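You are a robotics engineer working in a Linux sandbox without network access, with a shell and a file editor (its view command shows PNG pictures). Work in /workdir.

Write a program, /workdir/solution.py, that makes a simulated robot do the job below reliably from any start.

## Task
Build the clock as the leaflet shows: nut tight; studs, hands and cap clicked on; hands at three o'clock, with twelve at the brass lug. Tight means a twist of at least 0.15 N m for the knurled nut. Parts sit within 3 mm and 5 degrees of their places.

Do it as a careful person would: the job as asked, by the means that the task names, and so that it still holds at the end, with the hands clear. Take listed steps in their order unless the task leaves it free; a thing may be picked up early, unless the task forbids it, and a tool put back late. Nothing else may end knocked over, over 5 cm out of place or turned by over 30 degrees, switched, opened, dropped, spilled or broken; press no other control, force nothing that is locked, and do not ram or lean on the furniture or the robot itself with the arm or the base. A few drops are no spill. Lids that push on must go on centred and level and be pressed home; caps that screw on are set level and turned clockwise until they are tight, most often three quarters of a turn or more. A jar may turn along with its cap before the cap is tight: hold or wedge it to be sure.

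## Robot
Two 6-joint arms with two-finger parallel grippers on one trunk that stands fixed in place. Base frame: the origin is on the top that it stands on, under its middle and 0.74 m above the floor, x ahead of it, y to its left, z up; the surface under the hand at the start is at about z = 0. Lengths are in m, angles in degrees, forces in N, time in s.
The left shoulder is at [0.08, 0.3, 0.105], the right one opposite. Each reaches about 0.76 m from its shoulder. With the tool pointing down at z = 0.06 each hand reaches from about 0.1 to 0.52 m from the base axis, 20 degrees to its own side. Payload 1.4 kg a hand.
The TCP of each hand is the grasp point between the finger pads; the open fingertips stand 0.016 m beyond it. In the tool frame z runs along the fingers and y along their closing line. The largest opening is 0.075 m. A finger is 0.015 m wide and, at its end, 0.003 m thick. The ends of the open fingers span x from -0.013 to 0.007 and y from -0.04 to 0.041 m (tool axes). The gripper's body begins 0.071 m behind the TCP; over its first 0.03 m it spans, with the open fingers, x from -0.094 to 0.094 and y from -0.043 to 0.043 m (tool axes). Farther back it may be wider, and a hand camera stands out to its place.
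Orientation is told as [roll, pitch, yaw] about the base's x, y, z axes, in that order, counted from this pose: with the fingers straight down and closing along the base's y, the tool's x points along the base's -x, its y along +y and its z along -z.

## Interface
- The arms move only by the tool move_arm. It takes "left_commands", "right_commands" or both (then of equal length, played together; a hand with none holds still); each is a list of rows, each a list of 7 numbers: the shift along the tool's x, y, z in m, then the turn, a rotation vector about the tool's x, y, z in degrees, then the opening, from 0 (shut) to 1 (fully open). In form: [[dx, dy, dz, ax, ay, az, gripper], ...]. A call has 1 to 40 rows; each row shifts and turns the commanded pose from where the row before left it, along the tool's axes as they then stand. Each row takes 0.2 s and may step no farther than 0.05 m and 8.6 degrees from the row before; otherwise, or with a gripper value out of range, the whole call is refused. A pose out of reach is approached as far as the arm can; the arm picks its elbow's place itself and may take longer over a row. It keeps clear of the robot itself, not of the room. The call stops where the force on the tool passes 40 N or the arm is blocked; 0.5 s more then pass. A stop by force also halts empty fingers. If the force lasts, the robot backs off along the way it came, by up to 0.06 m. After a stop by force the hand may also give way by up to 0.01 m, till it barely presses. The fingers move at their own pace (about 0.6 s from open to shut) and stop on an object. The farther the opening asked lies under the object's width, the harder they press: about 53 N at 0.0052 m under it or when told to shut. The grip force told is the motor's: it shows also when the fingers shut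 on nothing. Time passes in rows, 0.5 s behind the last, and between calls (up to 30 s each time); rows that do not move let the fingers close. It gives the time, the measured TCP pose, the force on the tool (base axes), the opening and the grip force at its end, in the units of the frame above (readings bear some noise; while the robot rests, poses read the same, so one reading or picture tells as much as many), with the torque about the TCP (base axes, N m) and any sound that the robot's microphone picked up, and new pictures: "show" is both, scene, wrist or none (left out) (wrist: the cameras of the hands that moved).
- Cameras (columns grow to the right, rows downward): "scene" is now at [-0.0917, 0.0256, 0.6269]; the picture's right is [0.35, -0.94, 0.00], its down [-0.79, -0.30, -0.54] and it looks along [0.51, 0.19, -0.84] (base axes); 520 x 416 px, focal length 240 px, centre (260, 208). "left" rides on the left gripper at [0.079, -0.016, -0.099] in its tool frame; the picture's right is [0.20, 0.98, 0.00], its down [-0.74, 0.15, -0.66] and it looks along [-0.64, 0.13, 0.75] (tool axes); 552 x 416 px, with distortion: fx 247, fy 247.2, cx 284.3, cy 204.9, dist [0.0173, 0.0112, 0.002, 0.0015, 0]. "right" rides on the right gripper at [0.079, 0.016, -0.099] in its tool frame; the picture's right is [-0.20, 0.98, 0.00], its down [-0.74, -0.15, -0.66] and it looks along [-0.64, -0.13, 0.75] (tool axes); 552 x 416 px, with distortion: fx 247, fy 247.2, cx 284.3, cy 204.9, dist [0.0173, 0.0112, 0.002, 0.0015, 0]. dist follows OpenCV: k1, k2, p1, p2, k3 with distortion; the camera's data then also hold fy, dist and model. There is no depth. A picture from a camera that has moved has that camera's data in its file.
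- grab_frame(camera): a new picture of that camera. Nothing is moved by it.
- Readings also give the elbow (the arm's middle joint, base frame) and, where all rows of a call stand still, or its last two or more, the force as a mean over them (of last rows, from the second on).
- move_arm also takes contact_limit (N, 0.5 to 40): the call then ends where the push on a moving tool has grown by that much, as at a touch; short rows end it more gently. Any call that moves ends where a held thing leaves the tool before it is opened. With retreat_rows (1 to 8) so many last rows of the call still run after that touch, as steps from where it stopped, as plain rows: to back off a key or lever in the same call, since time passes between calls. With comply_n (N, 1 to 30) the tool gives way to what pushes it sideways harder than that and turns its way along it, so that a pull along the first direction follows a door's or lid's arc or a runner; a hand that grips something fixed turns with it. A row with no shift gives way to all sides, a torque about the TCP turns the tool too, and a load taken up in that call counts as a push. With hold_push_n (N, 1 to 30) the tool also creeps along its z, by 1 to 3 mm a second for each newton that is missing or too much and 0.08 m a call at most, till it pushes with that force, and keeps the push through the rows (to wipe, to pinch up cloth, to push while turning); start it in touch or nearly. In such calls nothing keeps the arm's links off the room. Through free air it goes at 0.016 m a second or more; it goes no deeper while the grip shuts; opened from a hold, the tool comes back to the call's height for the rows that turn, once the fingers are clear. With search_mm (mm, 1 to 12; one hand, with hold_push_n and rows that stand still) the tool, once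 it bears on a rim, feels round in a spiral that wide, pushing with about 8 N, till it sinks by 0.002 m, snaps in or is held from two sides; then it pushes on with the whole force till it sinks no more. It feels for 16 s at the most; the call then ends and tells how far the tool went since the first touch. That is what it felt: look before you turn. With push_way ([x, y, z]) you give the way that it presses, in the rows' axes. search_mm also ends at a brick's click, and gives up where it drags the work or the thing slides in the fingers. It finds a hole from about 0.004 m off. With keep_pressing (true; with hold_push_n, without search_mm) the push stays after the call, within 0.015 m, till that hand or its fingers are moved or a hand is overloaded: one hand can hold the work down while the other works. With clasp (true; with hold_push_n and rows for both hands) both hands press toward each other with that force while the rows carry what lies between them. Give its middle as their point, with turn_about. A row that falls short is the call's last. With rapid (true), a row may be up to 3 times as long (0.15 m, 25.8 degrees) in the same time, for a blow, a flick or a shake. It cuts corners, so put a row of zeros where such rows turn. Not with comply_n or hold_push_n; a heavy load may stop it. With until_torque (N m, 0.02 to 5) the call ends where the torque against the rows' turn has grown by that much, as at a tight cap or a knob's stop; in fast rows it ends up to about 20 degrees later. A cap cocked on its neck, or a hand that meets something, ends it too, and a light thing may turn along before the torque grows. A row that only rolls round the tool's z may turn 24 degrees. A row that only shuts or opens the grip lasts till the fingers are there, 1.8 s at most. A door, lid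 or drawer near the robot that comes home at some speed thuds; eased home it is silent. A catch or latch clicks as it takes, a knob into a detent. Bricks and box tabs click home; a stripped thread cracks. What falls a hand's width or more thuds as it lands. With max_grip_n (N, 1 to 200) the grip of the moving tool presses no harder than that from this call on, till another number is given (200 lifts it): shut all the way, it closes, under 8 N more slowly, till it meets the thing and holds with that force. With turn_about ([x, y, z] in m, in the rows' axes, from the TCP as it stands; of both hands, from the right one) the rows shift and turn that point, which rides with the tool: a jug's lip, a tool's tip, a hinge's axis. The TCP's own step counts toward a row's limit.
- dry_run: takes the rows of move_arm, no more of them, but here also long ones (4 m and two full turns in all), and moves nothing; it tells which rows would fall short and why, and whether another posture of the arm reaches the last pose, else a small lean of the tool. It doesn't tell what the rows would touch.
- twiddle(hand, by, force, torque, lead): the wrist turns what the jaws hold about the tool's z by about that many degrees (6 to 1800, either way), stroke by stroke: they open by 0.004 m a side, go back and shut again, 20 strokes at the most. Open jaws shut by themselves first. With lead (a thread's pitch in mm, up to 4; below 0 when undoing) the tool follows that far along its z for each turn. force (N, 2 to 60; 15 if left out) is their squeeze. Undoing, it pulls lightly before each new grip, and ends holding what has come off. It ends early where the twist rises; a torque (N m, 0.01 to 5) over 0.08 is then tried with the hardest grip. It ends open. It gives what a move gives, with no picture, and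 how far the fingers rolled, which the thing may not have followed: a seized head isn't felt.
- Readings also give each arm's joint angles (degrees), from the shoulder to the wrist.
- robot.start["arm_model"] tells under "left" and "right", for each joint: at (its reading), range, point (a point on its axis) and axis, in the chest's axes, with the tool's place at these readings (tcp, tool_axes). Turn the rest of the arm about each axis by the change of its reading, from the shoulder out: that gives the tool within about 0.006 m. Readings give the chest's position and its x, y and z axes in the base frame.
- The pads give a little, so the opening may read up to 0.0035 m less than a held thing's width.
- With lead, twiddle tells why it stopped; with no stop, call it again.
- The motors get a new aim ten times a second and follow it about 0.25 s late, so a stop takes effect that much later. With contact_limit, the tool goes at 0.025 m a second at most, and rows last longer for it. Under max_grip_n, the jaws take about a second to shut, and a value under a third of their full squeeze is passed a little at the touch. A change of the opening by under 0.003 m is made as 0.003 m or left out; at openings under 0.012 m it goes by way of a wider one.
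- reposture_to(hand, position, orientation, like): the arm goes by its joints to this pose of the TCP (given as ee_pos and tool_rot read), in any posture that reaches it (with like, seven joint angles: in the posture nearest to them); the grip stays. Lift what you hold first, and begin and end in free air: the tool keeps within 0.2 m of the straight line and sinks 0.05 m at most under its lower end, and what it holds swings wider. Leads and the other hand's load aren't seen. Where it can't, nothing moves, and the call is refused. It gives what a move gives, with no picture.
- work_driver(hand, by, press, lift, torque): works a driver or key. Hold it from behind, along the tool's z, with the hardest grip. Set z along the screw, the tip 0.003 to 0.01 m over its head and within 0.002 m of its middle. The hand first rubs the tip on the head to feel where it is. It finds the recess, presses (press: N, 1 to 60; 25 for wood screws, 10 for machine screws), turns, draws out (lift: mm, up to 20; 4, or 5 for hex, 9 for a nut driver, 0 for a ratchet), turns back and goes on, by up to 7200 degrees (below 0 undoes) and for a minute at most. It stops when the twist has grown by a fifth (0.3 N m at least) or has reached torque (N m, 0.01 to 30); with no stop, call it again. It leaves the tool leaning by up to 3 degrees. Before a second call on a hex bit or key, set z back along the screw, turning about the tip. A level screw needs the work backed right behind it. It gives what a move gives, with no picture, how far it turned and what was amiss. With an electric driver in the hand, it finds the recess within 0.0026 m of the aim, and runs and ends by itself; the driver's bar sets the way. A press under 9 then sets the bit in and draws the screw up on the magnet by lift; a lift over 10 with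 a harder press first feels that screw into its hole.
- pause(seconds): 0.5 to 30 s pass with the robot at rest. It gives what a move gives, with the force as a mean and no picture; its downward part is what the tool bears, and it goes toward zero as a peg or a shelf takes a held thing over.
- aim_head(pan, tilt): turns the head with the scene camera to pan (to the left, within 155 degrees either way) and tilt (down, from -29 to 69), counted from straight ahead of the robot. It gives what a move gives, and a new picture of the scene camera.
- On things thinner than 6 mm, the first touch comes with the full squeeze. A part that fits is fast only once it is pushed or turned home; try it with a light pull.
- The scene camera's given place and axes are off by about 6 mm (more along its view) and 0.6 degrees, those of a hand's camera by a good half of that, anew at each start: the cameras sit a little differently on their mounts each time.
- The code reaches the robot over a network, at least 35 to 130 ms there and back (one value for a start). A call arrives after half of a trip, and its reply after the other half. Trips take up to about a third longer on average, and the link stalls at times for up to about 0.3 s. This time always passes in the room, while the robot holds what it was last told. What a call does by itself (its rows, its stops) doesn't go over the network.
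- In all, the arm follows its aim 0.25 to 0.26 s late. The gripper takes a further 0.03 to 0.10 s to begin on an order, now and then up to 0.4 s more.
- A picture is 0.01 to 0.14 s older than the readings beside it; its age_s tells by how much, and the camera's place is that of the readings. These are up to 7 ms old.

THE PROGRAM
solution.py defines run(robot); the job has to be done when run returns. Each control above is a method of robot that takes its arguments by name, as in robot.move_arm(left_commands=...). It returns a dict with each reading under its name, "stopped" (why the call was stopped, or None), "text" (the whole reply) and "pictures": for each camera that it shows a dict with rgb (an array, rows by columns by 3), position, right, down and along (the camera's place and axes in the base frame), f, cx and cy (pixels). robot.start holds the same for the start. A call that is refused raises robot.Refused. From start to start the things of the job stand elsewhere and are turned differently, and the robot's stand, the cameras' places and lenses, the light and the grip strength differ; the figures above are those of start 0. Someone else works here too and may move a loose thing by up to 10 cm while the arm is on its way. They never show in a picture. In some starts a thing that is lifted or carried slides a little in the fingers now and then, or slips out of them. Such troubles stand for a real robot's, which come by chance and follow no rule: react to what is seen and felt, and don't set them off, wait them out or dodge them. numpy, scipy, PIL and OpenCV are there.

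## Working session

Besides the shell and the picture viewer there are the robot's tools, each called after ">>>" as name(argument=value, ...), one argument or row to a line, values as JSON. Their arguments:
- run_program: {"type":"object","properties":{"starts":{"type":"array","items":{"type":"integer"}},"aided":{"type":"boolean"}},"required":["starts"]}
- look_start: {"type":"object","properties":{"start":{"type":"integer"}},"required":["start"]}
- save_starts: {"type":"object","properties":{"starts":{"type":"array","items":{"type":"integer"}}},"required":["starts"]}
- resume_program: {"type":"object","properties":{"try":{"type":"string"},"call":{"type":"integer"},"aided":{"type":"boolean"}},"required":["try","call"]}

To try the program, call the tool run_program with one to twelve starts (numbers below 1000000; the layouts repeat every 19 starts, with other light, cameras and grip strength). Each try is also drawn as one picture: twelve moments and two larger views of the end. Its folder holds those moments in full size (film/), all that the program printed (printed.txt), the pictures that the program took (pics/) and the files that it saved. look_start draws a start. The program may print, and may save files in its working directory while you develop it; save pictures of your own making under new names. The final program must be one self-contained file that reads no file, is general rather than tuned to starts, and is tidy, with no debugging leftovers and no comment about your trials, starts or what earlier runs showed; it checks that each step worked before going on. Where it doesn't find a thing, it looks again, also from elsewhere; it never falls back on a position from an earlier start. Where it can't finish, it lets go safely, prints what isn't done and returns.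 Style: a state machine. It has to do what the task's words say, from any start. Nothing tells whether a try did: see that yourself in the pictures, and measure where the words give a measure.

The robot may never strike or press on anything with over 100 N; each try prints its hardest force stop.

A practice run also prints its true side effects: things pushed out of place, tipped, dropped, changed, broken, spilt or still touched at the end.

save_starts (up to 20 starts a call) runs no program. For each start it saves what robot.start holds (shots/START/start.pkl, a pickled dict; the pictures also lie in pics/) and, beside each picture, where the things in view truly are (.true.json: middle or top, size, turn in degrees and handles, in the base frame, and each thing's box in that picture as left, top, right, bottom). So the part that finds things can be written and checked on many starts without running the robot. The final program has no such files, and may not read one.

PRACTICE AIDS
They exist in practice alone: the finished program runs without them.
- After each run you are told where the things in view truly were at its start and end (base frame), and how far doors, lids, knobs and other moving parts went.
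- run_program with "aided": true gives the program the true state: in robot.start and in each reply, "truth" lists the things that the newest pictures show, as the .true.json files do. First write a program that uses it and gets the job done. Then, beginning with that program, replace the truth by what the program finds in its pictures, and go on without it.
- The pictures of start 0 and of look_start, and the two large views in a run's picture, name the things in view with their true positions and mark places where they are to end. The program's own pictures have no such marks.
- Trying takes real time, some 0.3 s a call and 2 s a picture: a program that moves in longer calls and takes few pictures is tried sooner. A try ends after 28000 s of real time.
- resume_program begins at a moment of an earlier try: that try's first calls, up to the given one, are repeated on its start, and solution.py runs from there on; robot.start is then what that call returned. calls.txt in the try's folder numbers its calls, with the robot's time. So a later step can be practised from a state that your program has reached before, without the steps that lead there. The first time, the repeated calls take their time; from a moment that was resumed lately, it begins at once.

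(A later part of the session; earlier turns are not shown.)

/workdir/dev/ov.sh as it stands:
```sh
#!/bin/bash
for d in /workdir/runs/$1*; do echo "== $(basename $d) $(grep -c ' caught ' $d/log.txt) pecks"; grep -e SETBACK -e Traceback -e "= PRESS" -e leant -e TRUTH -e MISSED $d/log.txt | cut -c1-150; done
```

>>> run_program(
  starts=[19,20,21,22,23,24,25,26,30,35,36,37],
  aided=true,
)

```text
start 19: the program ran to its end; ended at 902 s after 672 calls; force stops 0; side effects: none; picture: runs/032_start19/film.png
truly, at the start (base frame, m): clock movement middle [0.394, -0.02, 0.027], turned 31.0 degrees; poured clock face middle [0.239, 0.381, 0.034], turned -89.0 degrees; washer middle [0.23, -0.026, 0.018], turned -65.0 degrees; knurled nut middle [0.255, -0.08, 0.019], turned -65.0 degrees; hour stud middle [0.119, -0.072, 0.022], turned -65.0 degrees; hour stud middle [0.137, -0.111, 0.022], turned -65.0 degrees; hour stud middle [0.156, -0.151, 0.022], turned -65.0 degrees; hour stud middle [0.175, -0.191, 0.022], turned -65.0 degrees; hour hand middle [0.197, -0.049, 0.019], turned -65.0 degrees; minute hand middle [0.196, -0.141, 0.019], turned 25.0 degrees; clock case middle [0.307, 0.15, 0.021], turned -90.0 degrees; clock leaflet middle [0.614, 0.157, 0.133], turned -88.0 degrees; long frame rail middle [0.282, 0.505, 0.011], turned 0.0 degrees; peg board middle [0.202, -0.105, 0.01], turned -65.0 degrees; short frame rail middle [0.282, 0.554, 0.011], turned 0.0 degrees; long frame rail middle [0.282, 0.603, 0.011], turned 0.0 degrees
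truly, at the end (base frame, m): poured clock face middle [0.288, 0.151, 0.03], turned -91.0 degrees; washer middle [0.288, 0.15, 0.035], turned -37.0 degrees; knurled nut middle [0.288, 0.151, 0.04], turned -20.0 degrees; hour stud middle [0.352, 0.15, 0.04], turned -10.0 degrees; hour stud middle [0.287, 0.087, 0.04], turned -28.0 degrees; hour stud middle [0.224, 0.152, 0.04], turned -118.0 degrees; hour stud middle [0.289, 0.215, 0.04], turned -62.0 degrees; hour hand middle [0.287, 0.134, 0.048], turned -92.0 degrees; minute hand middle [0.318, 0.151, 0.054], turned -91.0 degrees; centre cap middle [0.288, 0.151, 0.063], turned -42.0 degrees; long frame rail middle [0.282, 0.505, 0.011], turned 0.0 degrees; short frame rail middle [0.282, 0.554, 0.011], turned 0.0 degrees; long frame rail middle [0.282, 0.603, 0.011], turned 0.0 degrees; drying puck middle [0.239, 0.38, 0.015], turned -108.0 degrees; short frame rail middle [0.282, 0.652, 0.011], turned 0.0 degrees; peg board middle [0.202, -0.105, 0.01], turned -65.0 degrees
The clock is built.

start 20: the program ran to its end; ended at 989 s after 722 calls; force stops 1, the hardest at 77 N; side effects: none; picture: runs/032_start20/film.png
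truly, at the start (base frame, m): clock movement middle [0.462, -0.032, 0.027], turned 131.0 degrees; poured clock face middle [0.325, 0.348, 0.034], turned -82.0 degrees; washer middle [0.358, 0.006, 0.018], turned -83.0 degrees; knurled nut middle [0.365, -0.054, 0.019], turned -83.0 degrees; hour hand middle [0.319, -0.006, 0.019], turned -83.0 degrees; minute hand middle [0.289, -0.093, 0.019], turned 7.0 degrees; centre cap middle [0.372, -0.113, 0.021], turned -83.0 degrees; drying puck middle [0.325, 0.348, 0.015], turned -102.0 degrees; clock case middle [0.357, 0.15, 0.021], turned -90.0 degrees; long frame rail middle [0.332, 0.505, 0.011], turned 0.0 degrees; peg board middle [0.307, -0.06, 0.01], turned -83.0 degrees; short frame rail middle [0.332, 0.554, 0.011], turned 0.0 degrees; clock leaflet middle [0.676, 0.197, 0.133], turned -91.0 degrees; long frame rail middle [0.332, 0.603, 0.011], turned 0.0 degrees; short frame rail middle [0.332, 0.652, 0.011], turned 0.0 degrees
truly, at the end (base frame, m): clock movement middle [0.335, 0.151, 0.043], turned -91.0 degrees; poured clock face middle [0.338, 0.151, 0.036], turned -91.0 degrees; washer middle [0.339, 0.151, 0.041], turned 122.0 degrees; knurled nut middle [0.339, 0.151, 0.046], turned 29.0 degrees; hour stud middle [0.401, 0.15, 0.041], turned -47.0 degrees; hour stud middle [0.182, 0.117, 0.006], turned -58.0 degrees; hour stud middle [0.254, -0.133, 0.022], turned -83.0 degrees; hour hand middle [0.319, -0.006, 0.019], turned -83.0 degrees; minute hand middle [0.289, -0.093, 0.019], turned 7.0 degrees; centre cap middle [0.372, -0.113, 0.021], turned -83.0 degrees; long frame rail middle [0.332, 0.505, 0.011], turned 0.0 degrees; short frame rail middle [0.332, 0.554, 0.011], turned 0.0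 degrees; long frame rail middle [0.332, 0.603, 0.011], turned 0.0 degrees; short frame rail middle [0.332, 0.652, 0.011], turned 0.0 degrees; drying puck middle [0.323, 0.346, 0.015], turned -103.0 degrees; peg board middle [0.307, -0.06, 0.01], turned -83.0 degrees
Not fitted: stud at 3, stud at 6, stud at 9, hour hand, minute hand, cap. What went wrong: the stud at 3 does not come to rest where it should.

start 21: the program ran to its end; ended at 865 s after 636 calls; force stops 0; side effects: none; picture: runs/032_start21/film.png
truly, at the start (base frame, m): clock movement middle [0.462, -0.09, 0.027], turned -168.0 degrees; poured clock face middle [0.338, 0.364, 0.034], turned -79.0 degrees; washer middle [0.311, 0.012, 0.018], turned -97.0 degrees; knurled nut middle [0.304, -0.048, 0.019], turned -97.0 degrees; hour hand middle [0.27, 0.01, 0.019], turned -97.0 degrees; minute hand middle [0.22, -0.068, 0.019], turned -7.0 degrees; drying puck middle [0.338, 0.364, 0.015], turned -99.0 degrees; clock case middle [0.357, 0.15, 0.021], turned -90.0 degrees; clock leaflet middle [0.621, 0.205, 0.133], turned -81.0 degrees; long frame rail middle [0.332, 0.505, 0.011], turned 0.0 degrees; short frame rail middle [0.332, 0.554, 0.011], turned 0.0 degrees; peg board middle [0.245, -0.04, 0.01], turned -97.0 degrees; long frame rail middle [0.332, 0.603, 0.011], turned 0.0 degrees; short frame rail middle [0.332, 0.652, 0.011], turned 0.0 degrees
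truly, at the end (base frame, m): poured clock face middle [0.338, 0.151, 0.03], turned -91.0 degrees; washer middle [0.338, 0.151, 0.035], turned -80.0 degrees; knurled nut middle [0.338, 0.151, 0.04], turned -34.0 degrees; hour stud middle [0.402, 0.15, 0.04], turned -56.0 degrees; hour stud middle [0.336, 0.087, 0.04], turned -66.0 degrees; hour stud middle [0.274, 0.152, 0.04], turned -60.0 degrees; hour stud middle [0.339, 0.215, 0.04], turned -40.0 degrees; hour hand middle [0.338, 0.134, 0.048], turned -91.0 degrees; minute hand middle [0.368, 0.151, 0.054], turned -91.0 degrees; centre cap middle [0.338, 0.151, 0.063], turned -23.0 degrees; short frame rail middle [0.332, 0.554, 0.011], turned 0.0 degrees; long frame rail middle [0.332, 0.505, 0.011], turned 0.0 degrees; long frame rail middle [0.332, 0.603, 0.011], turned 0.0 degrees; short frame rail middle [0.332, 0.652, 0.011], turned 0.0 degrees; drying puck middle [0.338, 0.363, 0.015], turned -99.0 degrees; peg board middle [0.245, -0.04, 0.01], turned -97.0 degrees
The clock is built.

start 22: the program ran to its end; ended at 1197 s after 847 calls; force stops 0; side effects: none; picture: runs/032_start22/film.png
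truly, at the start (base frame, m): clock movement middle [0.494, 0.043, 0.027], turned -174.0 degrees; poured clock face middle [0.22, 0.31, 0.034], turned -79.0 degrees; washer middle [0.462, -0.066, 0.018], turned -92.0 degrees; knurled nut middle [0.459, -0.126, 0.019], turned -92.0 degrees; hour hand middle [0.421, -0.071, 0.019], turned -92.0 degrees; minute hand middle [0.378, -0.153, 0.019], turned -2.0 degrees; centre cap middle [0.457, -0.186, 0.021], turned -92.0 degrees; long frame rail middle [0.332, 0.455, 0.011], turned 0.0 degrees; peg board middle [0.401, -0.124, 0.01], turned -92.0 degrees; clock case middle [0.357, 0.1, 0.021], turned -90.0 degrees; short frame rail middle [0.332, 0.504, 0.011], turned 0.0 degrees; long frame rail middle [0.332, 0.553, 0.011], turned 0.0 degrees; short frame rail middle [0.332, 0.602, 0.011], turned 0.0 degrees; clock leaflet middle [0.649, 0.026, 0.133], turned -91.0 degrees
truly, at the end (base frame, m): poured clock face middle [0.338, 0.101, 0.03], turned -90.0 degrees; washer middle [0.338, 0.102, 0.035], turned 59.0 degrees; knurled nut middle [0.338, 0.101, 0.04], turned 47.0 degrees; hour stud middle [0.402, 0.1, 0.04], turned 5.0 degrees; hour stud middle [0.337, 0.037, 0.04], turned -54.0 degrees; hour stud middle [0.274, 0.102, 0.04], turned -47.0 degrees; hour stud middle [0.339, 0.165, 0.04], turned -25.0 degrees; hour hand middle [0.337, 0.084, 0.048], turned -92.0 degrees; minute hand middle [0.368, 0.101, 0.054], turned -91.0 degrees; centre cap middle [0.338, 0.101, 0.063], turned -22.0 degrees; long frame rail middle [0.332, 0.553, 0.011], turned 0.0 degrees; short frame rail middle [0.332, 0.504, 0.011], turned 0.0 degrees; short frame rail middle [0.332, 0.602, 0.011], turned 0.0 degrees; long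 frame rail middle [0.332, 0.455, 0.011], turned 0.0 degrees; peg board middle [0.401, -0.123, 0.01], turned -92.0 degrees; drying puck middle [0.219, 0.31, 0.015], turned -99.0 degrees
The clock is built.

start 23: the program ran to its end; ended at 849 s after 608 calls; force stops 0; side effects: none; picture: runs/032_start23/film.png
truly, at the start (base frame, m): clock movement middle [0.384, -0.111, 0.027], turned -22.0 degrees; poured clock face middle [0.326, 0.346, 0.034], turned -90.0 degrees; washer middle [0.261, -0.038, 0.018], turned -119.0 degrees; knurled nut middle [0.231, -0.091, 0.019], turned -119.0 degrees; hour stud middle [0.137, -0.013, 0.022], turned -119.0 degrees; hour stud middle [0.116, -0.051, 0.022], turned -119.0 degrees; hour stud middle [0.095, -0.09, 0.022], turned -119.0 degrees; hour hand middle [0.222, -0.025, 0.019], turned -119.0 degrees; minute hand middle [0.147, -0.078, 0.019], turned -29.0 degrees; drying puck middle [0.326, 0.346, 0.015], turned -110.0 degrees; clock case middle [0.357, 0.15, 0.021], turned -90.0 degrees; long frame rail middle [0.332, 0.505, 0.011], turned 0.0 degrees; clock leaflet middle [0.623, 0.175, 0.133], turned -74.0 degrees; short frame rail middle [0.332, 0.554, 0.011], turned 0.0 degrees; long frame rail middle [0.332, 0.603, 0.011], turned 0.0 degrees; peg board middle [0.18, -0.062, 0.01], turned -119.0 degrees
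truly, at the end (base frame, m): poured clock face middle [0.338, 0.151, 0.03], turned -91.0 degrees; washer middle [0.338, 0.151, 0.035], turned -99.0 degrees; knurled nut middle [0.338, 0.151, 0.04], turned -51.0 degrees; hour stud middle [0.402, 0.15, 0.04], turned -73.0 degrees; hour stud middle [0.337, 0.087, 0.04], turned -79.0 degrees; hour stud middle [0.274, 0.152, 0.04], turned -67.0 degrees; hour stud middle [0.339, 0.215, 0.04], turned -141.0 degrees; hour hand middle [0.337, 0.134, 0.048], turned -92.0 degrees; minute hand middle [0.368, 0.15, 0.054], turned -91.0 degrees; centre cap middle [0.338, 0.151, 0.063], turned 8.0 degrees; short frame rail middle [0.332, 0.554, 0.011], turned 0.0 degrees; long frame rail middle [0.332, 0.505, 0.011], turned 0.0 degrees; long frame rail middle [0.332, 0.603, 0.011], turned 0.0 degrees; short frame rail middle [0.332, 0.652, 0.011], turned 0.0 degrees; drying puck middle [0.325, 0.343, 0.015], turned -111.0 degrees; peg board middle [0.18, -0.063, 0.01], turned -119.0 degrees
The clock is built.

start 24: the program ran to its end; ended at 861 s after 611 calls; force stops 0; side effects: none; picture: runs/032_start24/film.png
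truly, at the start (base frame, m): clock movement middle [0.492, -0.046, 0.027], turned 103.0 degrees; poured clock face middle [0.242, 0.386, 0.034], turned -89.0 degrees; washer middle [0.312, 0.004, 0.018], turned -100.0 degrees; knurled nut middle [0.302, -0.055, 0.019], turned -100.0 degrees; hour hand middle [0.272, 0.004, 0.019], turned -100.0 degrees; minute hand middle [0.218, -0.071, 0.019], turned -10.0 degrees; clock case middle [0.357, 0.15, 0.021], turned -90.0 degrees; long frame rail middle [0.332, 0.505, 0.011], turned 0.0 degrees; clock leaflet middle [0.659, 0.202, 0.133], turned -88.0 degrees; short frame rail middle [0.332, 0.554, 0.011], turned 0.0 degrees; peg board middle [0.244, -0.045, 0.01], turned -100.0 degrees; long frame rail middle [0.332, 0.603, 0.011], turned 0.0 degrees; short frame rail middle [0.332, 0.652, 0.011], turned 0.0 degrees
truly, at the end (base frame, m): poured clock face middle [0.337, 0.152, 0.03], turned -91.0 degrees; washer middle [0.337, 0.152, 0.035], turned -82.0 degrees; knurled nut middle [0.337, 0.152, 0.04], turned -57.0 degrees; hour stud middle [0.401, 0.15, 0.04], turned -56.0 degrees; hour stud middle [0.336, 0.087, 0.04], turned -67.0 degrees; hour stud middle [0.273, 0.153, 0.04], turned -60.0 degrees; hour stud middle [0.338, 0.215, 0.04], turned -42.0 degrees; hour hand middle [0.337, 0.135, 0.048], turned -91.0 degrees; minute hand middle [0.367, 0.151, 0.054], turned -91.0 degrees; centre cap middle [0.337, 0.152, 0.063], turned -156.0 degrees; drying puck middle [0.242, 0.385, 0.015], turned -109.0 degrees; short frame rail middle [0.332, 0.554, 0.011], turned 0.0 degrees; long frame rail middle [0.332, 0.505, 0.011], turned 0.0 degrees; long frame rail middle [0.332, 0.603, 0.011], turned 0.0 degrees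; short frame rail middle [0.332, 0.652, 0.011], turned 0.0 degrees; peg board middle [0.243, -0.045, 0.01], turned -100.0 degrees
The clock is built.

start 25: the program ran to its end; ended at 938 s after 668 calls; force stops 0; side effects: none; picture: runs/032_start25/film.png
truly, at the start (base frame, m): clock movement middle [0.467, -0.094, 0.027], turned -7.0 degrees; poured clock face middle [0.386, 0.338, 0.034], turned -80.0 degrees; washer middle [0.274, -0.035, 0.018], turned -82.0 degrees; knurled nut middle [0.282, -0.095, 0.019], turned -82.0 degrees; hour hand middle [0.235, -0.047, 0.019], turned -82.0 degrees; minute hand middle [0.207, -0.135, 0.019], turned 8.0 degrees; drying puck middle [0.386, 0.338, 0.015], turned -100.0 degrees; clock case middle [0.357, 0.15, 0.021], turned -90.0 degrees; long frame rail middle [0.332, 0.505, 0.011], turned 0.0 degrees; short frame rail middle [0.332, 0.554, 0.011], turned 0.0 degrees; peg board middle [0.224, -0.102, 0.01], turned -82.0 degrees; clock leaflet middle [0.617, 0.073, 0.133], turned -90.0 degrees; long frame rail middle [0.332, 0.603, 0.011], turned 0.0 degrees; short frame rail middle [0.332, 0.652, 0.011], turned 0.0 degrees
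truly, at the end (base frame, m): poured clock face middle [0.337, 0.152, 0.03], turned -91.0 degrees; washer middle [0.337, 0.152, 0.035], turned -59.0 degrees; knurled nut middle [0.337, 0.152, 0.04], turned 28.0 degrees; hour stud middle [0.401, 0.15, 0.04], turned -32.0 degrees; hour stud middle [0.335, 0.088, 0.04], turned -45.0 degrees; hour stud middle [0.273, 0.153, 0.04], turned 20.0 degrees; hour stud middle [0.338, 0.216, 0.04], turned 44.0 degrees; hour hand middle [0.336, 0.135, 0.048], turned -92.0 degrees; minute hand middle [0.367, 0.151, 0.054], turned -92.0 degrees; centre cap middle [0.337, 0.152, 0.063], turned 18.0 degrees; long frame rail middle [0.332, 0.505, 0.011], turned 0.0 degrees; short frame rail middle [0.332, 0.554, 0.011], turned 0.0 degrees; long frame rail middle [0.332, 0.603, 0.011], turned 0.0 degrees; short frame rail middle [0.332, 0.652, 0.011], turned 0.0 degrees; peg board middle [0.223, -0.102, 0.01], turned -82.0 degrees; drying puck middle [0.385, 0.333, 0.015], turned -98.0 degrees
The clock is built.

start 26: the program ran to its end; ended at 1132 s after 751 calls; force stops 0; side effects: none; picture: runs/032_start26/film.png
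truly, at the start (base frame, m): clock movement middle [0.408, -0.195, 0.027], turned -5.0 degrees; poured clock face middle [0.22, 0.245, 0.034], turned -78.0 degrees; washer middle [0.314, -0.177, 0.018], turned -117.0 degrees; knurled nut middle [0.287, -0.231, 0.019], turned -117.0 degrees; hour stud middle [0.209, -0.118, 0.022], turned -117.0 degrees; hour stud middle [0.19, -0.158, 0.022], turned -117.0 degrees; hour stud middle [0.17, -0.197, 0.022], turned -117.0 degrees; hour stud middle [0.15, -0.236, 0.022], turned -117.0 degrees; hour hand middle [0.275, -0.166, 0.019], turned -117.0 degrees; minute hand middle [0.202, -0.222, 0.019], turned -27.0 degrees; long frame rail middle [0.282, 0.405, 0.011], turned 0.0 degrees; clock leaflet middle [0.529, 0.122, 0.133], turned -90.0 degrees; peg board middle [0.235, -0.205, 0.01], turned -117.0 degrees; short frame rail middle [0.282, 0.454, 0.011], turned 0.0 degrees; long frame rail middle [0.282, 0.503, 0.011], turned 0.0 degrees; clock case middle [0.307, 0.05, 0.021], turned -90.0 degrees
truly, at the end (base frame, m): poured clock face middle [0.287, 0.051, 0.03], turned -91.0 degrees; washer middle [0.288, 0.052, 0.035], turned -72.0 degrees; knurled nut middle [0.288, 0.051, 0.04], turned -45.0 degrees; hour stud middle [0.352, 0.05, 0.04], turned -26.0 degrees; hour stud middle [0.287, -0.013, 0.04], turned 9.0 degrees; hour stud middle [0.224, 0.052, 0.04], turned -28.0 degrees; hour stud middle [0.289, 0.115, 0.04], turned -107.0 degrees; hour hand middle [0.287, 0.034, 0.048], turned -91.0 degrees; minute hand middle [0.318, 0.051, 0.054], turned -91.0 degrees; centre cap middle [0.288, 0.051, 0.063], turned -24.0 degrees; peg board middle [0.234, -0.205, 0.01], turned -116.0 degrees; short frame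 rail middle [0.282, 0.552, 0.011], turned 0.0 degrees; long frame rail middle [0.282, 0.503, 0.011], turned 0.0 degrees; short frame rail middle [0.282, 0.454, 0.011], turned 0.0 degrees; long frame rail middle [0.282, 0.405, 0.011], turned 0.0 degrees; back board middle [0.282, 0.73, 0.016], turned -90.0 degrees
The clock is built.

start 30: the program ran to its end; ended at 940 s after 647 calls; force stops 0; side effects: none; picture: runs/032_start30/film.png
truly, at the start (base frame, m): clock movement middle [0.5, 0.004, 0.027], turned 25.0 degrees; poured clock face middle [0.387, 0.367, 0.034], turned -99.0 degrees; washer middle [0.354, -0.009, 0.018], turned -71.0 degrees; knurled nut middle [0.373, -0.066, 0.019], turned -71.0 degrees; hour hand middle [0.318, -0.029, 0.019], turned -71.0 degrees; minute hand middle [0.308, -0.12, 0.019], turned 19.0 degrees; centre cap middle [0.393, -0.122, 0.021], turned -71.0 degrees; drying puck middle [0.387, 0.367, 0.015], turned -119.0 degrees; clock case middle [0.357, 0.15, 0.021], turned -90.0 degrees; long frame rail middle [0.332, 0.505, 0.011], turned 0.0 degrees; peg board middle [0.318, -0.085, 0.01], turned -71.0 degrees; short frame rail middle [0.332, 0.554, 0.011], turned 0.0 degrees; long frame rail middle [0.332, 0.603, 0.011], turned 0.0 degrees; clock leaflet middle [0.67, 0.08, 0.133], turned -93.0 degrees; short frame rail middle [0.332, 0.652, 0.011], turned 0.0 degrees
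truly, at the end (base frame, m): poured clock face middle [0.337, 0.152, 0.03], turned -92.0 degrees; washer middle [0.337, 0.152, 0.035], turned 20.0 degrees; knurled nut middle [0.337, 0.152, 0.04], turned 20.0 degrees; hour stud middle [0.401, 0.15, 0.04], turned -35.0 degrees; hour stud middle [0.336, 0.088, 0.04], turned -46.0 degrees; hour stud middle [0.273, 0.153, 0.04], turned 34.0 degrees; hour stud middle [0.338, 0.216, 0.04], turned 11.0 degrees; hour hand middle [0.337, 0.135, 0.048], turned -92.0 degrees; minute hand middle [0.367, 0.151, 0.054], turned -91.0 degrees; centre cap middle [0.337, 0.152, 0.063], turned 3.0 degrees; short frame rail middle [0.332, 0.554, 0.011], turned 0.0 degrees; long frame rail middle [0.332, 0.505, 0.011], turned 0.0 degrees; long frame rail middle [0.332, 0.603, 0.011], turned 0.0 degrees; short frame rail middle [0.332, 0.652, 0.011], turned 0.0 degrees; peg board middle [0.317, -0.085, 0.01], turned -71.0 degrees; drying puck middle [0.387, 0.367, 0.015], turned -119.0 degrees
The clock is built.

start 35: the program ran to its end; ended at 664 s after 530 calls; force stops 0; side effects: none; picture: runs/032_start35/film.png
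truly, at the start (base frame, m): clock movement middle [0.417, -0.027, 0.027], turned 163.0 degrees; poured clock face middle [0.372, 0.354, 0.034], turned -61.0 degrees; washer middle [0.268, -0.036, 0.018], turned -60.0 degrees; hour hand middle [0.237, -0.062, 0.019], turned -60.0 degrees; minute hand middle [0.243, -0.153, 0.019], turned 30.0 degrees; drying puck middle [0.372, 0.354, 0.015], turned -81.0 degrees; clock case middle [0.357, 0.15, 0.021], turned -90.0 degrees; long frame rail middle [0.332, 0.505, 0.011], turned 0.0 degrees; peg board middle [0.247, -0.117, 0.01], turned -60.0 degrees; short frame rail middle [0.332, 0.554, 0.011], turned 0.0 degrees; clock leaflet middle [0.62, 0.068, 0.133], turned -92.0 degrees; long frame rail middle [0.332, 0.603, 0.011], turned 0.0 degrees; short frame rail middle [0.332, 0.652, 0.011], turned 0.0 degrees
truly, at the end (base frame, m): clock movement middle [0.343, 0.154, 0.043], turned 9.0 degrees; poured clock face middle [0.372, 0.354, 0.034], turned -61.0 degrees; washer middle [0.268, -0.036, 0.018], turned -60.0 degrees; knurled nut middle [0.298, -0.088, 0.019], turned -60.0 degrees; hour stud middle [0.226, -0.205, 0.022], turned -60.0 degrees; hour hand middle [0.237, -0.062, 0.019], turned -60.0 degrees; minute hand middle [0.243, -0.153, 0.019], turned 30.0 degrees; centre cap middle [0.328, -0.14, 0.021], turned -60.0 degrees; long frame rail middle [0.332, 0.505, 0.011], turned 0.0 degrees; short frame rail middle [0.332, 0.554, 0.011], turned 0.0 degrees; long frame rail middle [0.332, 0.603, 0.011], turned 0.0 degrees; peg board middle [0.247, -0.117, 0.01], turned -60.0 degrees; short frame rail middle [0.332, 0.652, 0.011], turned 0.0 degrees; drying puck middle [0.372, 0.354, 0.015], turned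 -81.0 degrees; back board middle [0.332, 0.83, 0.016], turned -90.0 degrees; clock case middle [0.356, 0.151, 0.021], turned -91.0 degrees
Not fitted: movement, face, washer, nut, stud at 12, stud at 3, stud at 6, stud at 9, hour hand, minute hand, cap. What went wrong: the movement does not go on; the left hand was stopped in row 34 (left hand): the held thing left the tool; the movement is not to be found.

start 36: the program ran to its end; ended at 1011 s after 738 calls; force stops 0; side effects: none; picture: runs/032_start36/film.png
truly, at the start (base frame, m): clock movement middle [0.405, -0.12, 0.027], turned -138.0 degrees; poured clock face middle [0.265, 0.317, 0.034], turned -78.0 degrees; washer middle [0.317, -0.104, 0.018], turned -91.0 degrees; knurled nut middle [0.316, -0.164, 0.019], turned -91.0 degrees; hour stud middle [0.197, -0.096, 0.022], turned -91.0 degrees; hour stud middle [0.197, -0.14, 0.022], turned -91.0 degrees; hour stud middle [0.196, -0.184, 0.022], turned -91.0 degrees; hour stud middle [0.195, -0.228, 0.022], turned -91.0 degrees; hour hand middle [0.277, -0.111, 0.019], turned -91.0 degrees; minute hand middle [0.236, -0.193, 0.019], turned -1.0 degrees; long frame rail middle [0.332, 0.455, 0.011], turned 0.0 degrees; clock leaflet middle [0.608, 0.203, 0.133], turned -102.0 degrees; peg board middle [0.258, -0.163, 0.01], turned -91.0 degrees; clock case middle [0.357, 0.1, 0.021], turned -90.0 degrees; short frame rail middle [0.332, 0.504, 0.011], turned 0.0 degrees; long frame rail middle [0.332, 0.553, 0.011], turned 0.0 degrees
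truly, at the end (base frame, m): poured clock face middle [0.337, 0.102, 0.03], turned -91.0 degrees; washer middle [0.337, 0.102, 0.035], turned -129.0 degrees; knurled nut middle [0.337, 0.101, 0.04], turned -25.0 degrees; hour stud middle [0.402, 0.1, 0.04], turned -52.0 degrees; hour stud middle [0.337, 0.037, 0.04], turned -17.0 degrees; hour stud middle [0.274, 0.102, 0.04], turned -44.0 degrees; hour stud middle [0.339, 0.165, 0.04], turned -82.0 degrees; hour hand middle [0.337, 0.084, 0.048], turned -92.0 degrees; minute hand middle [0.367, 0.1, 0.054], turned -92.0 degrees; centre cap middle [0.337, 0.101, 0.063], turned -13.0 degrees; peg board middle [0.257, -0.163, 0.01], turned -91.0 degrees; long frame rail middle [0.332, 0.553, 0.011], turned 0.0 degrees; short frame rail middle [0.332, 0.504, 0.011], turned 0.0 degrees; short frame rail middle [0.332, 0.602, 0.011], turned 0.0 degrees; long frame rail middle [0.332, 0.455, 0.011], turned 0.0 degrees; drying puck middle [0.265, 0.316, 0.015], turned -98.0 degrees
The clock is built.

start 37: the program ran to its end; ended at 1070 s after 810 calls; force stops 1, the hardest at 40 N; side effects: none; picture: runs/032_start37/film.png
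truly, at the start (base frame, m): clock movement middle [0.394, -0.043, 0.027], turned 42.0 degrees; poured clock face middle [0.246, 0.358, 0.034], turned -64.0 degrees; washer middle [0.234, -0.012, 0.018], turned -105.0 degrees; knurled nut middle [0.218, -0.07, 0.019], turned -105.0 degrees; hour hand middle [0.194, -0.008, 0.019], turned -105.0 degrees; minute hand middle [0.133, -0.078, 0.019], turned -15.0 degrees; clock case middle [0.307, 0.15, 0.021], turned -90.0 degrees; clock leaflet middle [0.582, 0.173, 0.133], turned -94.0 degrees; long frame rail middle [0.282, 0.505, 0.011], turned 0.0 degrees; short frame rail middle [0.282, 0.554, 0.011], turned 0.0 degrees; long frame rail middle [0.282, 0.603, 0.011], turned 0.0 degrees; peg board middle [0.162, -0.054, 0.01], turned -105.0 degrees; short frame rail middle [0.282, 0.652, 0.011], turned 0.0 degrees
truly, at the end (base frame, m): poured clock face middle [0.287, 0.152, 0.03], turned -92.0 degrees; washer middle [0.287, 0.152, 0.035], turned -81.0 degrees; knurled nut middle [0.287, 0.152, 0.04], turned -79.0 degrees; hour stud middle [0.351, 0.15, 0.04], turned -55.0 degrees; hour stud middle [0.285, 0.088, 0.04], turned -67.0 degrees; hour stud middle [0.223, 0.153, 0.04], turned -169.0 degrees; hour stud middle [0.288, 0.216, 0.04], turned -132.0 degrees; hour hand middle [0.286, 0.135, 0.048], turned -92.0 degrees; minute hand middle [0.317, 0.151, 0.054], turned -92.0 degrees; centre cap middle [0.287, 0.152, 0.063], turned 8.0 degrees; long frame rail middle [0.282, 0.505, 0.011], turned 0.0 degrees; short frame rail middle [0.282, 0.554, 0.011], turned 0.0 degrees; long frame rail middle [0.282, 0.603, 0.011], turned 0.0 degrees; short frame rail middle [0.282, 0.652, 0.011], turned 0.0 degrees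; drying puck middle [0.246, 0.358, 0.015], turned -84.0 degrees; peg board middle [0.167, -0.049, 0.01], turned -102.0 degrees
The clock is built.
```

```bash
cd /workdir && dev/ov.sh 032
```

```text
== 032_start19 12 pecks
== 032_start20 16 pecks
[259] SETBACK nut the left hand was stopped in row 1 (left hand): the force on the tool passed its limit at 77 N (the readings are from after the stop
[260] TRUTH nut [([0.34, 0.15, 0.052], -175.0, 3, [0.049, 0.056])]
[429]   PROBE MISSED -4.66
[438]   PROBE MISSED -4.44
[439] SETBACK stud at 3 the stud at 3 does not come to rest where it should
[473]   PROBE MISSED -5.52
[483]   PROBE MISSED -5.52
[484] SETBACK stud at 3 the stud at 3 does not come to rest where it should
[521]   PROBE MISSED -5.26
[530]   PROBE MISSED -4.78
[531] SETBACK stud at 3 the stud at 3 does not come to rest where it should
[565]   PROBE MISSED -5.28
[578]   PROBE MISSED -4.97
[579] SETBACK stud at 3 the stud at 3 does not come to rest where it should
[614]   PROBE MISSED -5.41
[623]   PROBE MISSED -5.52
[624] SETBACK stud at 3 the stud at 3 does not come to rest where it should
[658]   PROBE MISSED -4.73
[669]   PROBE MISSED -4.22
[670] SETBACK stud at 3 the stud at 3 does not come to rest where it should
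[704]   PROBE MISSED -4.96
[713]   PROBE MISSED -4.65
[714] SETBACK stud at 3 the stud at 3 does not come to rest where it should
== 032_start21 12 pecks
== 032_start22 16 pecks
[30] SETBACK movement the movement is not to be found
[31] TRUTH movement [([0.513, 0.079, 0.027], -175.0, 0, [0.0, 0.053])]
== 032_start23 18 pecks
== 032_start24 12 pecks
== 032_start25 25 pecks
== 032_start26 14 pecks
== 032_start30 10 pecks
== 032_start35 90 pecks
[22] SETBACK None the case is not to be made out
[197] SETBACK movement the movement does not go on
[318] SETBACK movement the movement does not go on
[465] SETBACK movement the movement does not go on
[490] SETBACK movement the left hand was stopped in row 34 (left hand): the held thing left the tool
[491] TRUTH movement [([0.342, 0.153, 0.043], 10.0, 9, [0.013, 0.074])]
[502] SETBACK movement the movement is not to be found
[503] TRUTH movement [([0.343, 0.154, 0.043], 9.0, 14, [0.01, 0.075])]
[514] SETBACK movement the movement is not to be found
[515] TRUTH movement [([0.343, 0.154, 0.043], 9.0, 14, [0.01, 0.075])]
[526] SETBACK movement the movement is not to be found
== 032_start36 17 pecks
[497] SETBACK stud at 9 the stud at 9 is not where it lay
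[498] TRUTH stud at 9 [([0.402, 0.1, 0.04], -52.0, 0, [0.034, 0.045]), ([0.337, 0.037, 0.04], -17.0, 0, [0.034, 0.045]), ([0.274, 0.102, 0.04], -44.0,
[570]   PROBE MISSED -1.60
[663] ===== PRESS minute hand t=914
== 032_start37 50 pecks
[163] SETBACK movement the movement does not go on
[327] SETBACK nut the fingers did not close on the nut
[328] TRUTH nut [([0.225, -0.061, 0.019], -85.0, 0, [0.016, 0.022])]
[460] SETBACK nut the left hand was stopped in row 1 (left hand): the force on the tool passed its limit at 40 N (the readings are from after the stop
[461] TRUTH nut [([0.286, 0.152, 0.04], -64.0, 1, [0.037, 0.044])]
```

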